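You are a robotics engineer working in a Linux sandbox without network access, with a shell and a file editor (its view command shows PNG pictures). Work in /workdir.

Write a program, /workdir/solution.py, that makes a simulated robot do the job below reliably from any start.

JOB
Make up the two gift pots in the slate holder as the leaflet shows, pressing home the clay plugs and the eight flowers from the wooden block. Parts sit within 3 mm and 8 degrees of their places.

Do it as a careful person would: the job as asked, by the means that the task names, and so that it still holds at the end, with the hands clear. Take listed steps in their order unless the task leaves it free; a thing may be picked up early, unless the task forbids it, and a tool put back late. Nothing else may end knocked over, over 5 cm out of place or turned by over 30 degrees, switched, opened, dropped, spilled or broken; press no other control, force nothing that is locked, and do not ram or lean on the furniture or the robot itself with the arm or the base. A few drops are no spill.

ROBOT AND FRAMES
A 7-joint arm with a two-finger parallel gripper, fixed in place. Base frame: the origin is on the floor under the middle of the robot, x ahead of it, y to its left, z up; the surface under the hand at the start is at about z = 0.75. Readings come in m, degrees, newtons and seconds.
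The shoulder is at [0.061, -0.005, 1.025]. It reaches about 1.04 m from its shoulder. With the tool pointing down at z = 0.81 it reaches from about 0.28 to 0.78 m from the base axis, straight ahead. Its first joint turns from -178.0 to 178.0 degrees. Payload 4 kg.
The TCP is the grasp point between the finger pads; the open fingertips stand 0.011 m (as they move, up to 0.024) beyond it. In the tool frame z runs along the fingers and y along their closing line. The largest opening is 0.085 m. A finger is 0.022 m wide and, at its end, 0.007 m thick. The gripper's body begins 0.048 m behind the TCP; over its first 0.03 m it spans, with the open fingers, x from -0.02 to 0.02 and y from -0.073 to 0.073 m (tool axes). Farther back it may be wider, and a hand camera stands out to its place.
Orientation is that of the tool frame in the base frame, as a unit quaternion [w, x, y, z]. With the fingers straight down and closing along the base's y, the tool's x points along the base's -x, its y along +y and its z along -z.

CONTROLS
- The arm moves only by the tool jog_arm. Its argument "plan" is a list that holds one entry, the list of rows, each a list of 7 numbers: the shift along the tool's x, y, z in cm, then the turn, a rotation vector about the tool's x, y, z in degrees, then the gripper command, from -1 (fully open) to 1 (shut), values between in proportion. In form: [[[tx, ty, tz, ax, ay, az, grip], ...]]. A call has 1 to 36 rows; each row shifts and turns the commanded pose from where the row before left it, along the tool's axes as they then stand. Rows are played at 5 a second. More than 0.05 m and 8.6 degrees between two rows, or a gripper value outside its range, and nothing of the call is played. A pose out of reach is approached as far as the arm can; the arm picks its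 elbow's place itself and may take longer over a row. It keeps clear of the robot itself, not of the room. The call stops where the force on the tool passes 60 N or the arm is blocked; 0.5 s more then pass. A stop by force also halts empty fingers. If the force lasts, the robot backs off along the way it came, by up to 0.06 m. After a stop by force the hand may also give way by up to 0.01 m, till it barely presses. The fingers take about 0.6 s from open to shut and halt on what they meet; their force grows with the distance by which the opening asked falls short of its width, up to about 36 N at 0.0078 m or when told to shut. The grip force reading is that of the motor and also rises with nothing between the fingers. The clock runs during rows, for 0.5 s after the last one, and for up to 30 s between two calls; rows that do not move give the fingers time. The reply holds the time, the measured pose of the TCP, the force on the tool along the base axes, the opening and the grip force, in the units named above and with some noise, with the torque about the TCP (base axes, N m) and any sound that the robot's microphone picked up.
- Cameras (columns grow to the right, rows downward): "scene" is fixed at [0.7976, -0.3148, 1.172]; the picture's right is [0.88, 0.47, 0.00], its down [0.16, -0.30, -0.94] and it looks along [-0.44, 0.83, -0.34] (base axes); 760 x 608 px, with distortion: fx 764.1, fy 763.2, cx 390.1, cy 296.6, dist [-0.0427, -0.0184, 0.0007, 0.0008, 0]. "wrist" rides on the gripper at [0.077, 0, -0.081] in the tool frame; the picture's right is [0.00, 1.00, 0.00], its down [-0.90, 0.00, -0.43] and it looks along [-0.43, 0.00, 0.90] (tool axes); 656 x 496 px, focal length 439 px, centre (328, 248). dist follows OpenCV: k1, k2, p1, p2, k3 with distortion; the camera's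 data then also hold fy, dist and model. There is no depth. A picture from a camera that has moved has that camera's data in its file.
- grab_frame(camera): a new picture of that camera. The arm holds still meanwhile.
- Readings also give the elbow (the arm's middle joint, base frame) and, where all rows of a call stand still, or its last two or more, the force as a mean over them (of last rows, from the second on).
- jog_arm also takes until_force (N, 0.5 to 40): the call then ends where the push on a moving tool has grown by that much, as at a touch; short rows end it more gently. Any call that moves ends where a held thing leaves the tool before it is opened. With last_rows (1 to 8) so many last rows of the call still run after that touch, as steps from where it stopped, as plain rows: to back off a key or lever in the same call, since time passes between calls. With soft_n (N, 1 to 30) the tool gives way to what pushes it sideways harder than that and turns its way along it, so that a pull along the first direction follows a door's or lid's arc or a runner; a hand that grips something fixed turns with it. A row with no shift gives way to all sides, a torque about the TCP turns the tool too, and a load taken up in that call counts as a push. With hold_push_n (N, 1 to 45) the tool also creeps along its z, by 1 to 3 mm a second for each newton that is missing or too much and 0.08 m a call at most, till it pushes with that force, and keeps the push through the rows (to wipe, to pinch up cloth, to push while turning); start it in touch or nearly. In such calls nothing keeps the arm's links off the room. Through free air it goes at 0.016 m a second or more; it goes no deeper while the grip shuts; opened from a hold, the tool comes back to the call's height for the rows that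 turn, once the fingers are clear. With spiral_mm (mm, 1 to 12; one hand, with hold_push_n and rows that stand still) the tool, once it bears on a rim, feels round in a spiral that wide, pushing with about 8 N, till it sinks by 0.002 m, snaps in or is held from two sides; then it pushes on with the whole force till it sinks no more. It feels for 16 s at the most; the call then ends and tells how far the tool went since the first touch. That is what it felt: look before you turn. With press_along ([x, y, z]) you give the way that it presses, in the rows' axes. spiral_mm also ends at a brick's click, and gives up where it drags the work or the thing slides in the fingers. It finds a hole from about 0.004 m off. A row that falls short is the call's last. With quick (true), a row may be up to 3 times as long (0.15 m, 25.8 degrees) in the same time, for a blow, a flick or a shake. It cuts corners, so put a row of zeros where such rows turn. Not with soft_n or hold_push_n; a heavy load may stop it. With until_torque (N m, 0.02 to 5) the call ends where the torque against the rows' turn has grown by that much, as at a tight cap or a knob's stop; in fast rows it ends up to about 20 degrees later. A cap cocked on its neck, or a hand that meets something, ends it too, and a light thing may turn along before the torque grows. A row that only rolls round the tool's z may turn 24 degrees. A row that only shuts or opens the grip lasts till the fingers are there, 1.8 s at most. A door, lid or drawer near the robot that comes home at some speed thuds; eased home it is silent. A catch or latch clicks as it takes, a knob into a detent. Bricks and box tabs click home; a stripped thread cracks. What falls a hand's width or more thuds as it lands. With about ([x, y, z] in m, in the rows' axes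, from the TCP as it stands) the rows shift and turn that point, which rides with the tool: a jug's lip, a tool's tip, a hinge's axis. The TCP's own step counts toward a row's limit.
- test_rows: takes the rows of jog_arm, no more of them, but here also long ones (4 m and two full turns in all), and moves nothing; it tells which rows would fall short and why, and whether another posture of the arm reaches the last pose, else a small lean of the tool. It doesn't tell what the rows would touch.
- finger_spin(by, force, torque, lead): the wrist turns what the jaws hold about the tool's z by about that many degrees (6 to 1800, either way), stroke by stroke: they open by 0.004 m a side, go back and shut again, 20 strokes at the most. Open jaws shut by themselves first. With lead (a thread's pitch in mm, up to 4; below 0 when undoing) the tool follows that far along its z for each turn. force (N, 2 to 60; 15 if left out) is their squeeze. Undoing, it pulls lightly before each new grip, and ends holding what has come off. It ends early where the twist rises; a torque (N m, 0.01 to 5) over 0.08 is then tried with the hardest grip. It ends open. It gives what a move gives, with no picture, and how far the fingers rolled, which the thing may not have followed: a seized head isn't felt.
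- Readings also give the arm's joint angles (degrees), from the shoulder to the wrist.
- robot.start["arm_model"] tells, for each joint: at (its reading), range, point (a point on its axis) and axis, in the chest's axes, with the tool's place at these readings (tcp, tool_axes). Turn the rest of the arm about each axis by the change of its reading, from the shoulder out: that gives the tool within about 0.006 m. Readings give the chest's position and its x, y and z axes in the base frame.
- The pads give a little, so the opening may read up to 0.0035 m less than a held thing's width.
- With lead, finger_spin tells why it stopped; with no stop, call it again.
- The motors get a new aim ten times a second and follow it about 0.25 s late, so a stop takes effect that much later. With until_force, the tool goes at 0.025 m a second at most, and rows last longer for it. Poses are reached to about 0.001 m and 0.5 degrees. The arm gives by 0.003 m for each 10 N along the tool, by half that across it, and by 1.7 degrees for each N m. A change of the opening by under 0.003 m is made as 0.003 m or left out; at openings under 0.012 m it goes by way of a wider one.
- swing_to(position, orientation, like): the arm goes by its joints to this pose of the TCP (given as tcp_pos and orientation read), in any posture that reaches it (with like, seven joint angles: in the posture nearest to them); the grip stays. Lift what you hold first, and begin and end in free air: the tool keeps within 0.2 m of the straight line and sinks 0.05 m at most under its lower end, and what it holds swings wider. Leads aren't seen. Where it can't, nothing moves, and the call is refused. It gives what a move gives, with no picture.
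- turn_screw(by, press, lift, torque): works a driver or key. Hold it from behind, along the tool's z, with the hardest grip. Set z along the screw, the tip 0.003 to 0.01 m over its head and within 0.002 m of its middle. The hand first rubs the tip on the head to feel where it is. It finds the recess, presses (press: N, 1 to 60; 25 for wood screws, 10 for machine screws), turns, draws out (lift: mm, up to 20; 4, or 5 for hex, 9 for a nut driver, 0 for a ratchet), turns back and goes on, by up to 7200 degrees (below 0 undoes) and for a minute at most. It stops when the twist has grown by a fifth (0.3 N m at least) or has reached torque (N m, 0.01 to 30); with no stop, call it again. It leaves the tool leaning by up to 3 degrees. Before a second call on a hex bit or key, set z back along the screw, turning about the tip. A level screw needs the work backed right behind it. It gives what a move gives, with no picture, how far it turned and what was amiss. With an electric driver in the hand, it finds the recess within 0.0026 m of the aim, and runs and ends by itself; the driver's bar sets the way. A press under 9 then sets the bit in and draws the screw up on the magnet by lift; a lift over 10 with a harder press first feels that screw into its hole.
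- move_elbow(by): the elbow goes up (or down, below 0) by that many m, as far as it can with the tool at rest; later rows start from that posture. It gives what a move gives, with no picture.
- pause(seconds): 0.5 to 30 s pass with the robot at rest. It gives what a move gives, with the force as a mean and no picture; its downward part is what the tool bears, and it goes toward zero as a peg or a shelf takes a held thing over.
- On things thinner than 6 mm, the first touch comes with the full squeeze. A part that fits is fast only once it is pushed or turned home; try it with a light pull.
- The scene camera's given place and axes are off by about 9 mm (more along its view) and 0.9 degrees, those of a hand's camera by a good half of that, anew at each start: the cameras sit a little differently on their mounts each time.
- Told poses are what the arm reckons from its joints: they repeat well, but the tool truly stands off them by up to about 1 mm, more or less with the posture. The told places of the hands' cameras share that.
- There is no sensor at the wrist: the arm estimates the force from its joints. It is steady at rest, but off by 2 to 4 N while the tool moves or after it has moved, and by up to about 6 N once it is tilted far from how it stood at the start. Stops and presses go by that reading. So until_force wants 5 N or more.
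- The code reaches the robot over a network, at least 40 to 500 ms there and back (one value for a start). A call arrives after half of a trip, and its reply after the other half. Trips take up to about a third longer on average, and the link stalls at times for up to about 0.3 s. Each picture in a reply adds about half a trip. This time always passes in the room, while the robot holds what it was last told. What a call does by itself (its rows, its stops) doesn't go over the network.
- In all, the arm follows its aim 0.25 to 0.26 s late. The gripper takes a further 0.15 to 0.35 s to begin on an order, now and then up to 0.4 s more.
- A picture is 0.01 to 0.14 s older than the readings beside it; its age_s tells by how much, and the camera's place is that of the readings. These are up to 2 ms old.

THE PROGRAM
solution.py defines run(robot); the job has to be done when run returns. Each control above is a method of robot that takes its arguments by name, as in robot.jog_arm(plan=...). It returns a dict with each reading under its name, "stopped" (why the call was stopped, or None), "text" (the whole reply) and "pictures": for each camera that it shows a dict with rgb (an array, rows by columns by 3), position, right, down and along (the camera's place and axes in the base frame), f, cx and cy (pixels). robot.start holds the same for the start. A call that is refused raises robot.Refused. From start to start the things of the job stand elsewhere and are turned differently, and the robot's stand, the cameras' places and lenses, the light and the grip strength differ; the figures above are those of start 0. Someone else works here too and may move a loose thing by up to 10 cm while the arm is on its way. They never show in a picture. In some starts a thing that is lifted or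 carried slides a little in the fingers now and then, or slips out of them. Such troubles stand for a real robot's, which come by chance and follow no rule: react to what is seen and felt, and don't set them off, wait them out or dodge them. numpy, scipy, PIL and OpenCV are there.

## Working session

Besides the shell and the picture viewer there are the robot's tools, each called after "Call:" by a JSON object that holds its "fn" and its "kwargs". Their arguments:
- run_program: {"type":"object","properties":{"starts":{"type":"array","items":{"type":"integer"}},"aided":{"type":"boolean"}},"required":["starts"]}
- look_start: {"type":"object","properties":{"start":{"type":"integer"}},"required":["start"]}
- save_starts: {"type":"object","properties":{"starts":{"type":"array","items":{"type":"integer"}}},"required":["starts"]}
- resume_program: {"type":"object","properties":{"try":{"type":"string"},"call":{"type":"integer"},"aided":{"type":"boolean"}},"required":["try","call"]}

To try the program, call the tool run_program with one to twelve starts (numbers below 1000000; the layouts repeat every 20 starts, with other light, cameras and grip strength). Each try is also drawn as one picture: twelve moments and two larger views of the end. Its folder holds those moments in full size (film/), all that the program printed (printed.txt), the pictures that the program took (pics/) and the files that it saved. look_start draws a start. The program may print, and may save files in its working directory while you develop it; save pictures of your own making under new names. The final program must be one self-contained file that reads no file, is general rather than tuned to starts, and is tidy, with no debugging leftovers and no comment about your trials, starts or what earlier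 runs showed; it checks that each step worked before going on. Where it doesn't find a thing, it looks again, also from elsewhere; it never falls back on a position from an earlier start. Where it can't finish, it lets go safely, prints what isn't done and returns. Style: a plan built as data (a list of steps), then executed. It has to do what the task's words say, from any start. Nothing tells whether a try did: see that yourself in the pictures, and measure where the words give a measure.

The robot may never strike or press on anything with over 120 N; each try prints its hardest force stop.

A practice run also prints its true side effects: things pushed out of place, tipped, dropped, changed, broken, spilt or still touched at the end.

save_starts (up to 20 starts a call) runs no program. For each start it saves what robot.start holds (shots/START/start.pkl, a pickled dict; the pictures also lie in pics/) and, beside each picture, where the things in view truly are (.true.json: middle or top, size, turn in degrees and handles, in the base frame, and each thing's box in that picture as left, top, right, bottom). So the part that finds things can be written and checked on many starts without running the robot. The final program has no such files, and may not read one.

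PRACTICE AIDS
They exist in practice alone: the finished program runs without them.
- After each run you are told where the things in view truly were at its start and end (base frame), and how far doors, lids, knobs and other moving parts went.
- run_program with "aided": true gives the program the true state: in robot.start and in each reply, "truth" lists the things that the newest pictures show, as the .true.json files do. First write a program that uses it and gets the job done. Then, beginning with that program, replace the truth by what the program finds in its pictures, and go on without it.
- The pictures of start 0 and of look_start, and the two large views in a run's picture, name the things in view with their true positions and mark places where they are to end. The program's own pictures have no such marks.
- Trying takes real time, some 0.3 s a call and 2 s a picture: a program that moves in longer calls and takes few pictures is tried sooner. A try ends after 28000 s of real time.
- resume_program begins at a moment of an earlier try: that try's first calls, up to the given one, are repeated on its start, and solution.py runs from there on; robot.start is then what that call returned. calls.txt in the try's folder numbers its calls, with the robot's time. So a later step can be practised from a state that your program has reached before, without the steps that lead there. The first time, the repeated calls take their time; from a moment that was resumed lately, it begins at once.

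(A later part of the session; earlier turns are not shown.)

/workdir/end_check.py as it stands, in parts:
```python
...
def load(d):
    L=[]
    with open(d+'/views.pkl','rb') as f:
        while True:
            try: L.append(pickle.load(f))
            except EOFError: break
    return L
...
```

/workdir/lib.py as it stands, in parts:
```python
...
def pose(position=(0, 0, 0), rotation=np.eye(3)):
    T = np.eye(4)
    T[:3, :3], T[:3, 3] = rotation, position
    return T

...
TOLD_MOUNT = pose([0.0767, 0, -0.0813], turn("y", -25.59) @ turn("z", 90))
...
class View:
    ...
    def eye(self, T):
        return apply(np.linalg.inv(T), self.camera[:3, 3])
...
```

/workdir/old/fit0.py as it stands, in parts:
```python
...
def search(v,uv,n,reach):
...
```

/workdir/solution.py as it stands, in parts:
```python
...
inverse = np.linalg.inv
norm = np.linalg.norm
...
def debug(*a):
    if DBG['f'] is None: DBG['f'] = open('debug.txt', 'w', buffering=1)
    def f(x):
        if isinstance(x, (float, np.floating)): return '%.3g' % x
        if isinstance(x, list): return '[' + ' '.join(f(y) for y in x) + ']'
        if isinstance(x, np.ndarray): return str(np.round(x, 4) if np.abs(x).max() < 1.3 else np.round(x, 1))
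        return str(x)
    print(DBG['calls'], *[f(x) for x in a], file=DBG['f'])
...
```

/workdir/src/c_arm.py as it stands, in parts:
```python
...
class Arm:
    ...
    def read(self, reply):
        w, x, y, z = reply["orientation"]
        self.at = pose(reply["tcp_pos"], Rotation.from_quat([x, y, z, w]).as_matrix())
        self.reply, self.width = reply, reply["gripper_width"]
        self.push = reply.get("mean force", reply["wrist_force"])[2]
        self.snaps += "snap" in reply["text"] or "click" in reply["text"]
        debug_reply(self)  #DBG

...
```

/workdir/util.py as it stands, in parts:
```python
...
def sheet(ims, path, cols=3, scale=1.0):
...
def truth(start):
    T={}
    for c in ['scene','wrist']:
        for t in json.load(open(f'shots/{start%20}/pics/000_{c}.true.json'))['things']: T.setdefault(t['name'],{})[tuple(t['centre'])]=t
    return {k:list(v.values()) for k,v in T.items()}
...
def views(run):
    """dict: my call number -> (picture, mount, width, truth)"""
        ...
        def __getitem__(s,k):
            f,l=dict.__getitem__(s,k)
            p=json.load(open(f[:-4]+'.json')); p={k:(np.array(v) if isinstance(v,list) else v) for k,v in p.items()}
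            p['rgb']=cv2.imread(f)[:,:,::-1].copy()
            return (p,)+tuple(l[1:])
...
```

```bash
cd /workdir; sed -n '/===== bunny tail into the green plug, back left/,$p' runs/019_start78/debug.txt | grep -v "direct\|choose" | cut -c1-150 | head -50; echo; sed -n '/===== cotton/,$p' runs/019_start69/debug.txt | grep -v "direct\|choose" | cut -c1-150 | head -50
```

```text
127 ===== bunny tail into the green plug, back left
128   jog 211 [263.8 547.2 956.7] F [-0.5 -1 1.7] w 33.2 g 0.1 J3 -30.3 J7 6.1
129   jog 215 [456.5 319.2 938.4] F [-0.7 -0.3 -1.1] w 33.2 g 0.2 J3 -19.4 J7 -2.8
130 fit flower block [0.4633 0.283  0.7689] yaw 139.1 tilt 0.0 score 0.895 err [2.3 3 -2.1] 0.0705 0
131   jog 216 [457.4 321.9 887.8] F [0.3 -1.1 -0.3] w 33.2 g 0.1 J3 -18.1 J7 -4.7
132   jog 219 [457.1 321.7 838.4] F [-1 -0.3 -0.3] w 33.2 g 0.2 J3 -16.9 J7 -5.8
133   jog 222 [457.  321.7 838.4] F [-1.3 -0.2 -0.1] w 14 g 19.6 J3 -16.9 J7 -5.8
134 hold bunny tail [-0.4 0 77] change [0 0 0] 0.000115 truth in hand [-3.5 0.5 37.4] mine [-0.3 0 40.5] tilt 1
135   jog 224 [457.  321.9 867.2] F [0.1 -0.7 -1] w 14 g 19.8 J3 -17.6 J7 -5.1
136 hold bunny tail [-0.4 0 77] change [0 0 0] 0.000115 truth in hand [-3.6 0.7 38.2] mine [-0.3 0 40.5] tilt 1
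137   jog 229 [ 302.   570.5 1000. ] F [-1.4 -0.4 -0.4] w 14 g 18.9 J3 -39.8 J7 67.4
138 hold bunny tail [-0.4 0 77] change [0 0 0] 0.000115 truth in hand [-3.4 0.4 38] mine [-0.3 0 40.5] tilt 1
138 tip [322.  234.2] [ 1.7 11.3] gain 21.2 level 0.343
138 hold bunny tail [-5.2 0.6 76.8] change [-4.8 0.6 -0.2] 4.53 truth in hand [-3.4 0.4 38] mine [-2.2 0.3 40.4] tilt 1
139   jog 231 [251.  571.5 953. ] F [-1.2 -1.9 -0.9] w 14 g 19.8 J3 -41.1 J7 61.6
140 hold bunny tail [-5.2 0.6 76.8] change [0 0 0] 0.000115 truth in hand [-3.2 0.4 37.9] mine [-2.2 0.3 40.4] tilt 2
140 fit green plug [0.2628 0.5629 0.8016] yaw -2.9 tilt 0.0 score 0.913 err [-2.2 2.9 -0.4] 1.13 0
141   jog 233 [250.2 571.4 911.2] F [-1.2 -1 -0.2] w 14 g 19.3 J3 -41.7 J7 58.7
142 hold bunny tail [-5.2 0.6 76.8] change [-0 -0 -0] 0.000115 truth in hand [-3 0.4 38.1] mine [-2.2 0.3 40.4] tilt 2
142 fit green plug [0.2627 0.5628 0.8017] yaw -4.1 tilt 0.0 score 0.908 err [-2.3 2.8 -0.3] -0.0953 0
142 aim [  0.7  -1.8 -18. ]
143   jog 234 [249.4 572.2 911.4] F [-0.7 -0.9 -0.2] w 14 g 19 J3 -41.6 J7 58.6
144   jog 236 [249.3 572.3 905.6] F [0.4 -0.2 0.4] w 14 g 19.5 J3 -41.7 J7 58.6 stopped in row 4: the force on the tool changed by as much as was aske
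145   jog 237 [248.4 572.6 905.6] F [-0.7 0.5 0.5] w 14 g 19.5 J3 -41.7 J7 58.8 stopped in row 3: the force on the tool changed by as much as was aske
146   jog 238 [249.1 572.6 905.5] F [0.3 -0.4 0.1] w 14 g 19.3 J3 -41.3 J7 58.6 stopped in row 3: the force on the tool changed by as much as was aske
146 SETBACK the bunny tail does not go in
147   jog 240 [249.5 571.8 949.7] F [-1.4 -0.4 -0.5] w 14 g 19.7 J3 -41.9 J7 60.2
147 ===== bunny tail into the green plug, back left
148   jog 242 [ 299.4  546.5 1000.4] F [-0.9 -0.9 -0.6] w 14 g 20.2 J3 -42.2 J7 65.4
149 hold bunny tail [-5.2 0.6 76.8] change [-0 0 -0] 0.000115 truth in hand [-2.8 0.1 38.3] mine [-2.2 0.3 40.4] tilt 4
149 tip [323.7 245.5] [-1.1 -6.1] gain 27 level 0.331
149 hold bunny tail [-2.6 0.2 76.9] change [2.6 -0.4 0.2] 2.42 truth in hand [-2.8 0.1 38.3] mine [-1.2 0.1 40.5] tilt 4
150   jog 244 [248.5 571.7 952.2] F [-0.3 -0.2 0.8] w 14 g 19.8 J3 -39.9 J7 58.1
151 hold bunny tail [-2.6 0.2 76.9] change [0 0 0] 0.000115 truth in hand [-2.2 0.4 38.2] mine [-1.2 0.1 40.5] tilt 2
151 fit green plug [0.2625 0.5628 0.8016] yaw -3.7 tilt 0.0 score 0.929 err [-2.5 2.8 -0.4] 0.255 0
152   jog 246 [248.5 572.5 912. ] F [0.5 -1.4 -0.8] w 14 g 19.5 J3 -39.2 J7 57.2
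153 hold bunny tail [-2.6 0.2 76.9] change [-0 0 0] 0.000115 truth in hand [-2.1 0.3 38] mine [-1.2 0.1 40.5] tilt 2
153 fit green plug [0.2629 0.5624 0.8015] yaw -4.1 tilt 0.0 score 0.905 err [-2.1 2.4 -0.5] -0.101 0
153 aim [  1.9  -3.1 -19.1]
154   jog 248 [248.8 571.5 911.4] F [-1.1 -1.3 0.2] w 14 g 19.2 J3 -39.2 J7 57.2
155   jog 249 [249.3 571.5 905.6] F [0.7 -1.4 1.5] w 14 g 19.8 J3 -39 J7 57.1 stopped in row 4: the force on the tool changed by as much as was aske
156   jog 250 [249.  571.1 905.6] F [0.8 -1.4 0.6] w 14 g 19.6 J3 -39 J7 57 stopped in row 3: the force on the tool changed by as much as was aske
157   jog 251 [249.6 571.5 905.3] F [-2.2 -1.8 1.3] w 14 g 19.3 J3 -38.9 J7 57.3 stopped in row 3: the force on the tool changed by as much as was ask
157 SETBACK the bunny tail does not go in
158   jog 253 [249.8 570.6 949.8] F [0.2 -1.1 -0.2] w 14 g 19.5 J3 -39.5 J7 58.8
158 ===== bunny tail into the green plug, back left
159   jog 255 [ 299.   547.1 1000. ] F [0.6 -0.7 -1] w 14 g 19.1 J3 -39.7 J7 65
160 hold bunny tail [-2.6 0.2 76.9] change [-0 0 0] 0.000115 truth in hand [-0.6 0 38] mine [-1.2 0.1 40.5] tilt 5
160 tip [322.6 239.5] [-2.  -8.1] gain 27.3 level 0.334
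160 hold bunny tail [0.8 -0.5 77] change [3.5 -0.7 0] 3.3 truth in hand [-0.6 0 38] mine [0.2 -0.2 40.5] tilt 5

252 ===== cotton boll into the green plug, middle
253   jog 429 [307.8 508.1 954.2] F [0 2 -1.7] w 41 g 0.1 J3 -26.7 J7 -90.9
254   jog 432 [478.2 377.1 969.8] F [-1.5 0 0.9] w 41 g 0.1 J3 -23.2 J7 -81.9
255 fit flower block [0.4029 0.3443 0.7696] yaw 134.7 tilt 0.0 score 0.889 err [-0.1 -0.7 -1.4] -0.328 0
256   jog 434 [477.6 375.6 918.5] F [-1.9 1.1 1.2] w 41 g 0 J3 -22.1 J7 -83.1
257   jog 438 [477.5 375.2 868. ] F [0.3 2.1 1.8] w 41 g 0.1 J3 -22.5 J7 -85
258   jog 440 [477.3 375.5 868.1] F [-0.5 1.3 -0.2] w 20.3 g 12.5 J3 -22.7 J7 -84.7
259 hold cotton boll [0.1 -0.2 106] change [0 0 0] 0.000115 truth in hand [0.4 -0.9 53.1] mine [-0 -0.1 55] tilt 1
260   jog 442 [477.4 375.  895.5] F [-1.3 0.1 -1.9] w 19.9 g 12.8 J3 -22.9 J7 -83.9
261 hold cotton boll [0.1 -0.2 106] change [-0 0 -0] 0.000115 truth in hand [0.6 -0.4 52.5] mine [-0 -0.1 55] tilt 1
262   jog 447 [ 170.1  536.8 1000.2] F [-0.4 1.2 0.7] w 19.9 g 12.1 J3 -41.3 J7 -52.3
263 hold cotton boll [0.1 -0.2 106] change [-0 0 0] 0.000115 truth in hand [0.7 -1 52.2] mine [-0 -0.1 55] tilt 1
263 tip [327.7 217. ] [-1.   3.3] gain 37.6 level 0.417
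263 hold cotton boll [-1.5 -0.6 106] change [-1.6 -0.4 -0] 1.03 truth in hand [0.7 -1 52.2] mine [-0.7 -0.3 55] tilt 1
264   jog 450 [221.2 587.2 981.8] F [-0.4 1.9 -0.5] w 19.9 g 12.2 J3 -38.1 J7 -45.6
265 hold cotton boll [-1.5 -0.6 106] change [0 0 0] 0.000115 truth in hand [0.9 -4.3 51.8] mine [-0.7 -0.3 55] tilt 6
265 fit green plug [0.2197 0.5873 0.8023] yaw -46.5 tilt 0.0 score 0.868 err [0.7 0.3 0.3] -0.46 0
266   jog 452 [220.6 588.1 941.4] F [-0.3 0 0] w 19.9 g 11.7 J3 -39.3 J7 -47.6
267 hold cotton boll [-1.5 -0.6 106] change [0 0 -0] 0.000115 truth in hand [0 -3.9 51.4] mine [-0.7 -0.3 55] tilt 6
267 fit green plug [0.2197 0.5872 0.8023] yaw -46.5 tilt 0.0 score 0.901 err [0.7 0.2 0.3] -0.502 0
267 aim [ -0.2  -1.  -19.2]
268   jog 454 [221.6 587.5 940.6] F [-2.4 0.8 0.2] w 19.9 g 12.4 J3 -39.3 J7 -47.6
269   jog 455 [220.6 588.4 933.8] F [0.8 0.2 0] w 19.9 g 12.3 J3 -39 J7 -47.9 stopped in row 4: the force on the tool changed by as much as was aske
270   jog 456 [220.3 587.8 933.4] F [-0.9 1.1 0.9] w 19.5 g 11.4 J3 -38.9 J7 -47.8 stopped in row 3: the force on the tool changed by as much as was a
271   jog 458 [220.3 588.4 932.7] F [-1.8 1.3 -0.1] w 19.1 g 10.8 J3 -38.7 J7 -47.7 stopped in row 3: the force on the tool changed by as much as was 
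271 SETBACK the cotton boll does not go in
272   jog 459 [220.2 587.6 950.2] F [-0.7 0.7 -0.6] w 19.1 g 11.3 J3 -38.8 J7 -47.1
272 ===== cotton boll into the green plug, middle
273   jog 462 [ 221.7  512.9 1000. ] F [0.2 1.6 1] w 19.1 g 11.3 J3 -42.2 J7 -47
274 hold cotton boll [-1.5 -0.6 106] change [-0 0 0] 0.000115 truth in hand [-1.5 -8.3 50] mine [-0.7 -0.3 55] tilt 12
274 tip [326.7 220.2] [-39.2   9.3] gain 38.2 level 0.388
274 hold cotton boll [-5.3 -18.2 104] change [-3.8 -17.6 -2] 11.4 truth in hand [-1.5 -8.3 50] mine [-2.4 -8 54.2] tilt 12
275   jog 464 [219.8 587.7 982.1] F [-1.2 2.4 0.5] w 19.1 g 10.9 J3 -33.8 J7 -47.6
276 hold cotton boll [-5.3 -18.2 104] change [0 0 0] 0.000115 truth in hand [-1.3 -8.2 50.4] mine [-2.4 -8 54.2] tilt 2
276 fit green plug [0.2196 0.5872 0.8023] yaw -46.5 tilt 0.0 score 0.898 err [1.6 0.2 0.3] 0.492 0
277   jog 467 [219.2 586.8 941.6] F [-0.2 0.9 1.6] w 19.1 g 10.8 J3 -33.1 J7 -50
278 hold cotton boll [-5.3 -18.2 104] change [0 -0 0] 0.000115 truth in hand [-0.6 -8.6 49.9] mine [-2.4 -8 54.2] tilt 2
278 fit green plug [0.2197 0.5872 0.8024] yaw -46.7 tilt 0.0 score 0.91 err [1.7 0.2 0.4] 0.319 0
278 aim [ -1.   -0.1 -19.8]
279   jog 468 [219.  588.3 939.7] F [0.2 0.7 1.6] w 19.1 g 10.9 J3 -33 J7 -50
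280   jog 470 [218.2 587.3 931.6] F [0.3 0.6 0.6] w 19.1 g 10.8 J3 -34.1 J7 -51 stopped in row 5: the force on the tool changed by as much as was aske
281   jog 472 [218.7 587.6 931.7] F [-0.7 0.5 1.1] w 19.1 g 10.9 J3 -34 J7 -50.8 stopped in row 3: the force on the tool changed by as much as was ask
282   jog 473 [219.4 588.  932.6] F [-1.6 0.5 2.6] w 19.1 g 11.2 J3 -33.8 J7 -50.8 stopped in row 3: the force on the tool changed by as much as was a
282 SETBACK the cotton boll does not go in
283   jog 474 [219.  587.9 948.7] F [0.2 1.4 -1.6] w 19.1 g 10.9 J3 -33.6 J7 -49.9
283 ===== cotton boll into the green plug, middle
284   jog 477 [218.9 512.1 999.9] F [-1.5 0.3 2.3] w 19.1 g 11.1 J3 -36.8 J7 -51.6
285 hold cotton boll [-5.3 -18.2 104] change [-0 0 -0] 0.000115 truth in hand [-1.9 -9.5 49] mine [-2.4 -8 54.2] tilt 3
285 tip [287.5 229.5] [-6.1  5.8] gain 39.1 level 0.4
285 hold cotton boll [-7.8 -20.9 103] change [-2.5 -2.7 -0.8] 2.39 truth in hand [-1.9 -9.5 49] mine [-3.5 -9.2 53.8] tilt 3
```

```bash
cd /workdir; grep -H "mount" runs/01[1789]_*/debug.txt | sed 's/runs.//; s/.debug.txt//' | cut -c1-100; cat lib.py | head -30; cat > t_bias.py <<'EOF'
import sys,re,glob,numpy as np
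from util import *
from solution import *
for d in sorted(sum([glob.glob(f'runs/{a}_*') for a in sys.argv[1:]],[])):
    V=views(d[5:]); A=[];b=[]
    for l in open(d+'/debug.txt'):
        m=re.match(r'(\d+) fit (.*?) \[(.*?)\].*score (\S+) err \[(.*?)\]',l)
        if not m or float(m.group(4))<0.75 or int(m.group(1))<13: continue
        n=int(m.group(1)); c=np.array(m.group(3).split(),float); e=np.array(m.group(5).split(),float)
        if c[2]>0.82 or norm(e)>8: continue
        f,_=dict.__getitem__(V,n); p=json.load(open(f[:-4]+'.json'))
        tool=pose(p['position'],np.column_stack([p[k] for k in ('right','down','along')]))@inverse(TOLD_MOUNT)
        A.append(np.c_[np.eye(2),tool[:2,:2]]); b.append(e[:2])
    A=np.vstack(A); b=np.concatenate(b); x=np.linalg.solve(A.T@A+0.3*np.eye(4),A.T@b)
    print(d[5:],'base',np.round(x[:2],1),'tool',np.round(x[2:],1),'rms %.1f'%np.std(A@x-b),len(b)//2)
EOF
python3 t_bias.py 011 017 018 019
```

```text
011_start60:0 mount 0.937 [0.002 0.003 0.005]
011_start61:0 mount 0.952 [0.0039 0.0033 0.0023]
011_start62:0 mount 0.96 [ 0.0013  0.0018 -0.0027]
011_start63:0 mount 0.94 [0.0014 0.0019 0.004 ]
011_start64:0 mount 0.958 [ 0.0015 -0.007   0.0078]
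011_start65:0 mount 0.94 [-0.0015  0.0009  0.0034]
017_start66:0 mount 0.924 [ 0.0019  0.002  -0.0019]
018_start67:0 mount 0.905 [-0.0014 -0.0023  0.005 ]
019_start68:0 mount 0.918 [-0.0015 -0.0005 -0.0044]
019_start69:0 mount 0.947 [-0.0045 -0.0002  0.0037]
019_start70:0 mount 0.964 [-0.0048 -0.0031  0.0027]
019_start71:0 mount 0.943 [-0.0007 -0.001  -0.0049]
019_start72:0 mount 0.935 [-0.0032  0.0009 -0.0008]
019_start74:0 mount 0.946 [-0.0021  0.001  -0.0023]
019_start75:0 mount 0.921 [ 0.0059  0.0035 -0.0106]
019_start76:0 mount 0.912 [ 0.0023 -0.0031 -0.0015]
019_start77:0 mount 0.921 [ 0.0039 -0.005  -0.0017]
019_start78:0 mount 0.95 [-0.0075  0.0023  0.0002]
019_start79:0 mount 0.933 [ 0.0001  0.0002 -0.0034]
019_start80:0 mount 0.96 [-0.0009  0.0029 -0.0041]
import cv2
import numpy as np
from scipy.spatial.transform import Rotation

UP = np.array([0.0, 0.0, 1.0])

def pose(position=(0, 0, 0), rotation=np.eye(3)):
    T = np.eye(4)
    T[:3, :3], T[:3, 3] = rotation, position
    return T

def turn(axis, degrees):
    return Rotation.from_euler(axis, degrees, degrees=True).as_matrix()

def apply(T, points):
    return np.asarray(points) @ T[:3, :3].T + T[:3, 3]

def unit(v):
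    return v / np.linalg.norm(v, axis=-1, keepdims=True)

def wrap(degrees, period=360):
    return (degrees + period / 2) % period - period / 2

def bearing(v):
    return np.degrees(np.arctan2(v[1], v[0]))

def hand_down(heading, tilt=0):
    return turn("z", heading) @ np.diag([-1.0, 1.0, -1.0]) @ turn("y", tilt)

TOLD_MOUNT = pose([0.0767, 0, -0.0813], turn("y", -25.59) @ turn("z", 90))
011_start60 base [-0.2 -0.3] tool [-0.5 -0.5] rms 0.3 11
011_start61 base [0.2 0.5] tool [-0.   0.1] rms 0.3 35
011_start62 base [-0.2 -0.2] tool [ 0.9 -0.3] rms 0.5 38
011_start63 base [ 0.4 -0.3] tool [ 0.7 -0. ] rms 0.4 41
011_start64 base [-0.4 -0.1] tool [ 0.1 -0.5] rms 0.3 37
011_start65 base [-0.4 -0. ] tool [ 0.  -0.1] rms 0.3 39
017_start66 base [0.3 0.5] tool [ 0.5 -0.3] rms 0.4 40
018_start67 base [ 0.8 -0.6] tool [ 0.4 -0.2] rms 0.3 38
019_start68 base [-1.3 -0.5] tool [0.3 0.2] rms 0.4 36
019_start69 base [ 0.6 -0.1] tool [0.3 0.1] rms 0.4 41
019_start70 base [ 1.1 -0.4] tool [0.2 0. ] rms 0.4 38
019_start71 base [0.5 0.6] tool [0.4 0.1] rms 0.3 40
019_start72 base [ 0.4 -0.5] tool [0.5 0.1] rms 0.3 40
019_start74 base [0.8 0.7] tool [ 0.5 -0.3] rms 0.3 40
019_start75 base [ 0.6 -0.3] tool [0.3 0. ] rms 0.3 40
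019_start76 base [0.1 0.2] tool [ 0.2 -0.1] rms 0.3 43
019_start77 base [-0.  -0.4] tool [ 0.7 -0.3] rms 0.4 40
019_start78 base [-0.3  1. ] tool [2.2 0.2] rms 0.4 26
019_start79 base [-0.1  0.8] tool [-0.2  0.1] rms 0.4 41
019_start80 base [ 0.2 -0.4] tool [0.6 0.2] rms 0.3 4
```

```bash
cd /workdir; for d in runs/01[1789]_*; do echo -n "${d:5} : "; awk '/===== find the holder/{f=1} f&&/ find (slate|flower|white|blue|green|brown)/{printf "%s %s %s; ", $1,$3,$4}' $d/debug.txt; echo -n " nosnap:"; grep -c "snap 0" $d/debug.txt; done; for s in 75:240 76:305; do grep -B7 "^${s#*:} hold" runs/019_start${s%:*}/debug.txt | grep -v "direct" | cut -c1-150; done; python3 - <<'EOF'
import numpy as np, json
from util import truth
out=[]
for s in range(20):
    T=truth(s); h=[v for k,v in T.items() if k.startswith('slate')]
    if not h: out.append((s,None)); continue
    h=h[0][0]; a=np.radians(h['yaw']); c=np.array(h['centre'][:2])-[0.06,0]
    out.append((s,[round(np.linalg.norm(c+k*0.052*np.array([np.cos(a),np.sin(a)])),2) for k in(-1,1)]))
print(' '.join(f'{s}:{max(r) if r else None}' for s,r in out))
EOF
```

```text
011_start60 : 55 slate holder; 57 slate holder; 59 slate holder; 109 slate holder; 113 slate holder; 117 slate holder; 121 slate holder; 126 slate holder; 130 slate holder; 134 slate holder; 138 slate holder; 143 slate holder; 147 slate holder; 151 slate holder; 155 slate holder;  nosnap:0
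011_start61 :  nosnap:0
011_start62 :  nosnap:0
011_start63 : 20 slate holder;  nosnap:0
011_start64 :  nosnap:0
011_start65 :  nosnap:0
017_start66 :  nosnap:0
018_start67 :  nosnap:0
019_start68 :  nosnap:0
019_start69 :  nosnap:0
019_start70 : 33 blue pot;  nosnap:0
019_start71 :  nosnap:0
019_start72 :  nosnap:1
019_start74 :  nosnap:0
019_start75 :  nosnap:0
019_start76 : 16 white pot;  nosnap:1
019_start77 :  nosnap:0
019_start78 :  nosnap:0
019_start79 :  nosnap:0
019_start80 :  nosnap:0
235   jog 398 [ 441.3 -230.3  838.8] F [-0.9 0.1 1.7] w 15.3 g 19.6 J3 60.6 J7 44.5
236 hold statice sprig [-0.2 0.3 76] change [0 -0 -0] 0.000115 truth in hand [-1.2 0.5 40.8] mine [-0.2 0.1 42] tilt 2
237   jog 400 [ 441.  -230.2  866.4] F [-0.1 -0.8 -1.3] w 14.8 g 18.4 J3 63.7 J7 42.8
238 hold statice sprig [-0.2 0.3 76] change [0 -0 0] 0.000115 truth in hand [-0.1 -0 41.4] mine [-0.2 0.1 42] tilt 1
238 choose [ 0.4234 -0.0996  0.8924] roll 15.8 lean 0.000115 gap 0.00319
238 choose [ 0.4234 -0.0246  1.    ] roll 4.31 lean 0.000115 gap 0.103
239   jog 404 [ 423.7  -24.7 1000.4] F [-0.1 -1.5 0.4] w 14.8 g 18.4 J3 75.7 J7 30.3
240 hold statice sprig [-0.2 0.3 76] change [0 0 0] 0.000115 truth in hand [-0.7 2.4 40.4] mine [-0.2 0.1 42] tilt 6
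240 tip [320.6 253.6] [13.7  5.7] gain 21.8 level 0.411
240 hold statice sprig [-2.7 6.2 75.6] change [-2.5 5.9 -0.4] 6.08 truth in hand [-0.7 2.4 40.4] mine [-1.3 2.7 41.8] tilt 6
301 choose [0.3504 0.3555 1.    ] roll -3.28 lean 0.000115 gap 0.101
302   jog 500 [350.7 355.7 999.7] F [1 -1.5 1.1] w 20 g 10.5 J3 -12.1 J7 -7.8
303 hold straw flower [-0.2 0.5 106] change [0 0 -0] 0.000115 truth in hand [-1.8 0.7 53.7] mine [-0.3 0.2 55.2] tilt 2
303 tip [334.1 225.2] [3.  1.9] gain 42 level 0.4
303 hold straw flower [-1.2 1.9 106] change [-1 1.4 -0] 1.09 truth in hand [-1.8 0.7 53.7] mine [-0.7 0.8 55.2] tilt 2
303 choose [0.3501 0.4322 0.9223] roll -8.66 lean 0.000115 gap 0.0133
304   jog 503 [350.5 431.9 982.2] F [0.1 -1.3 0.7] w 20 g 11.5 J3 -12.3 J7 -13.8
305 hold straw flower [-1.2 1.9 106] change [0 -0 0] 0.000115 truth in hand [-1.9 3.8 52.2] mine [-0.7 0.8 55.2] tilt 6
0:0.7 1:0.49 2:0.66 3:0.61 4:0.52 5:0.37 6:0.58 7:0.53 8:0.56 9:0.61 10:0.62 11:0.6 12:0.51 13:0.34 14:0.57 15:0.44 16:0.54 17:0.57 18:0.6 19:0.43
```

```bash
cd /workdir; python3 - <<'EOF'
import re,glob,numpy as np
for d in sorted(glob.glob('runs/01[789]_*')):
    rows=[]
    for l in open(d+'/debug.txt'):
        m=re.search(r'fit flower block \[(.*?)\]',l)
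        if m: zb=float(m.group(1).split()[2])*1000-771.5
        m=re.search(r'fit (green|brown) plug \[(.*?)\]',l)
        if m: zp=float(m.group(2).split()[2])*1000-802.5
        m=re.search(r'depth (\S+) snap (\d)',l)
        if m: rows.append((float(m.group(1))-14.5,zb,zp))
    if rows:
        r=np.array(rows); print(d[9:],'depth',np.round(r[:,0],1),'| block %.1f plug %.1f | if clamped %.1f'%(r[:,1].mean(),r[:,2].mean(),np.median(r[:,0]+r[:,1])))
EOF
grep -B22 -A14 "snap 0" runs/019_start72/debug.txt | grep "jog\|depth\|====" | cut -c1-130
```

```text
start66 depth [ 0.4  0.   0.3  0.7 -0.3  1.4  0.   0.9] | block -1.3 plug 0.1 | if clamped -0.9
start67 depth [0.4 0.9 0.1 0.2 1.6 0.5 1.6 1.4] | block -1.7 plug -0.2 | if clamped -0.9
start68 depth [-0.1  0.8  0.7  1.3  0.3  0.9  1.1  0.9] | block -2.1 plug -0.4 | if clamped -1.3
start69 depth [0.6 0.6 0.  2.6 0.9 1.7] | block -1.4 plug -0.3 | if clamped -0.4
start70 depth [ 0.3 -0.2  0.5  0.6  0.5  0.9  0.4  0.9] | block -1.8 plug -0.6 | if clamped -1.3
start71 depth [ 0.6  0.1 -0.2  1.3  0.1  2.   1.1  0.9] | block -1.6 plug -0.4 | if clamped -0.9
start72 depth [ 0.3  0.3 -0.2  1.3  0.6  3.4  1.5  2.5] | block -1.8 plug -0.1 | if clamped -0.9
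start74 depth [0.7 0.4 0.2 1.4 0.7 0.4 1.3 1.4] | block -1.6 plug 0.1 | if clamped -0.8
start75 depth [1.  0.2 0.6 1.3 0.6 1.1 1.3 1.2] | block -1.5 plug -0.1 | if clamped -0.4
start76 depth [1.1 0.5 0.2 4.3 2.9 4.3 1.3 2.3] | block -1.4 plug 0.2 | if clamped 0.2
start77 depth [ 0.   1.2 -0.4  0.8  0.3 -0.3  0.9  1. ] | block -1.6 plug -0.1 | if clamped -1.2
start78 depth [0.3] | block -2.3 plug -0.8 | if clamped -2.0
start79 depth [ 0.4 -0.2  0.9  0.4 -0.1  1.1  0.8  0.6] | block -1.7 plug -0.4 | if clamped -1.1
244   jog 410 [ 428.6  292.5 1000.4] F [0.2 0.4 1.3] w 15.1 g 11.6 J3 32.8 J7 -28
246   jog 413 [430.3 367.6 951.4] F [-0.6 0.7 0.7] w 15.1 g 11.9 J3 31.7 J7 -33.6
248   jog 415 [430.1 366.4 910.9] F [-0.9 -0.3 0.8] w 15.1 g 12.6 J3 30.3 J7 -32.1
250   jog 416 [429.1 366.  910.2] F [-0.1 0 0.7] w 15.1 g 12.6 J3 30.3 J7 -32.1
251   jog 418 [429.4 365.9 892.8] F [-0.7 0.4 1.5] w 15.1 g 12 J3 30 J7 -32
252   jog 419 [429.7 366.3 892.5] F [-0.2 -0.4 2.8] w 15.1 g 12.3 J3 29.6 J7 -31.6
253   jog 420 [429.4 366.2 892.3] F [0.1 -0.3 4.6] w 15.1 g 12.3 J3 29.6 J7 -31.6
254   jog 421 [429.7 366.5 891.5] F [-0.4 0 7] w 14.9 g 11.9 J3 29.5 J7 -31.5
255   jog 422 [429.8 366.5 890.8] F [-0.7 0.2 7] w 14.9 g 11.9 J3 29.5 J7 -31.5
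256   jog 424 [429.4 366.3 889.7] F [-0.8 -0.3 7.2] w 14.9 g 12.3 J3 29.6 J7 -31.7
257   jog 425 [429.3 366.4 888.4] F [-0.4 -0.3 6.8] w 14.9 g 11.8 J3 29.5 J7 -31.7
257 depth 17.9 snap 0
258   jog 427 [429.1 366.4 888.6] F [-0.5 0.2 0.1] w 31.6 g 0.1 J3 29.5 J7 -31.8
259   jog 429 [428.2 365.  953.9] F [-0.9 0.9 1.1] w 31.6 g 0 J3 30.5 J7 -34.1
260   jog 430 [428.2 365.1 953.9] F [-0.7 0.8 1] w 0 g 22.2 J3 30.5 J7 -34.1
261   jog 433 [428.5 368.2 968.5] F [0.2 0.4 -0.3] w 0 g 21.6 J3 21.5 J7 -5.1
263   jog 435 [431.3 368.8 918.1] F [-0.2 0 1] w 0 g 21.7 J3 21.8 J7 -3.4
264   jog 436 [430.9 369.5 909.5] F [-0.3 0.2 6.2] w 0 g 21.7 J3 21.7 J7 -3.7
265   jog 437 [431.4 368.3 909.3] F [-0.1 0.5 8.1] w 0 g 21.8 J3 21.6 J7 -3.4
266   jog 438 [431.5 369.  909.1] F [0.2 0.4 9.1] w 0 g 22 J3 21.6 J7 -3.4
267   jog 440 [431.  368.3 908.2] F [0.6 0.6 10.1] w 0 g 16.8 J3 21.5 J7 -3.2 heard: snap
268   jog 441 [429.7 367.7 962.5] F [0.5 0.2 1] w 0 g 21.9 J3 21.8 J7 -4.8
```

```bash
cd /workdir; python3 - <<'EOF'
import re,glob,numpy as np
for d in sorted(glob.glob('runs/01[1789]_*')):
    J=np.array([[float(x) for x in m] for m in re.findall(r'J3 (\S+) J7 (\S+)',open(d+'/debug.txt').read())])
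    g=[float(x) for x in re.findall(r'choose .* gap (\S+)',open(d+'/debug.txt').read())]
    print(d[9:],'J3 %.0f..%.0f'%(J[5:,0].min(),J[5:,0].max()),'J7 %.0f..%.0f'%(J[5:,1].min(),J[5:,1].max()),'gap %.1f'%(min(g)*1000),end=' || ')
EOF
echo; tail -5 runs/019_start69/calls.txt | cut -c1-200;  tail -8 runs/019_start78/calls.txt | cut -c1-120; python3 -c "
from util import *
a=views('019_start69'); b=views('019_start78')
sheet([a[max(a)][0]['rgb'],b[max(b)][0]['rgb']],'v/a.png',2,1.0)"
```

```text
start60 J3 -120..31 J7 14..175 gap 0.0 || start61 J3 -37..37 J7 -99..123 gap 0.0 || start62 J3 -29..-2 J7 -77..48 gap 2.4 || start63 J3 -57..10 J7 -99..71 gap 1.6 || start64 J3 -19..36 J7 -80..89 gap 1.6 || start65 J3 -77..26 J7 -88..88 gap 0.0 || start66 J3 -29..18 J7 -80..87 gap 2.5 || start67 J3 -16..26 J7 -79..42 gap 2.5 || start68 J3 -3..29 J7 -45..72 gap 2.6 || start69 J3 -70..-22 J7 -103..51 gap 3.5 || start70 J3 -48..-0 J7 -43..114 gap 2.0 || start71 J3 -18..31 J7 -101..67 gap 2.7 || start72 J3 -32..52 J7 -90..72 gap 0.0 || start74 J3 -40..19 J7 -113..107 gap 2.7 || start75 J3 -61..78 J7 -103..152 gap 0.0 || start76 J3 -20..17 J7 -75..47 gap 2.7 || start77 J3 -50..-6 J7 -82..94 gap 3.1 || start78 J3 -42..2 J7 -107..67 gap 3.6 || start79 J3 -62..22 J7 -91..83 gap 3.0 || start80 J3 -29..19 J7 -18..36 gap 0.0 || 
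300 501.2 s jog_arm
301 503.1 s jog_arm
302 505.3 s jog_arm
303 508.2 s jog_arm
304 508.4 s grab_frame
172 274.2 s grab_frame
173 275.5 s jog_arm
174 279.7 s jog_arm
175 281.4 s jog_arm
176 283.2 s jog_arm
177 285.0 s jog_arm
178 287.8 s jog_arm
179 287.9 s grab_frame
```

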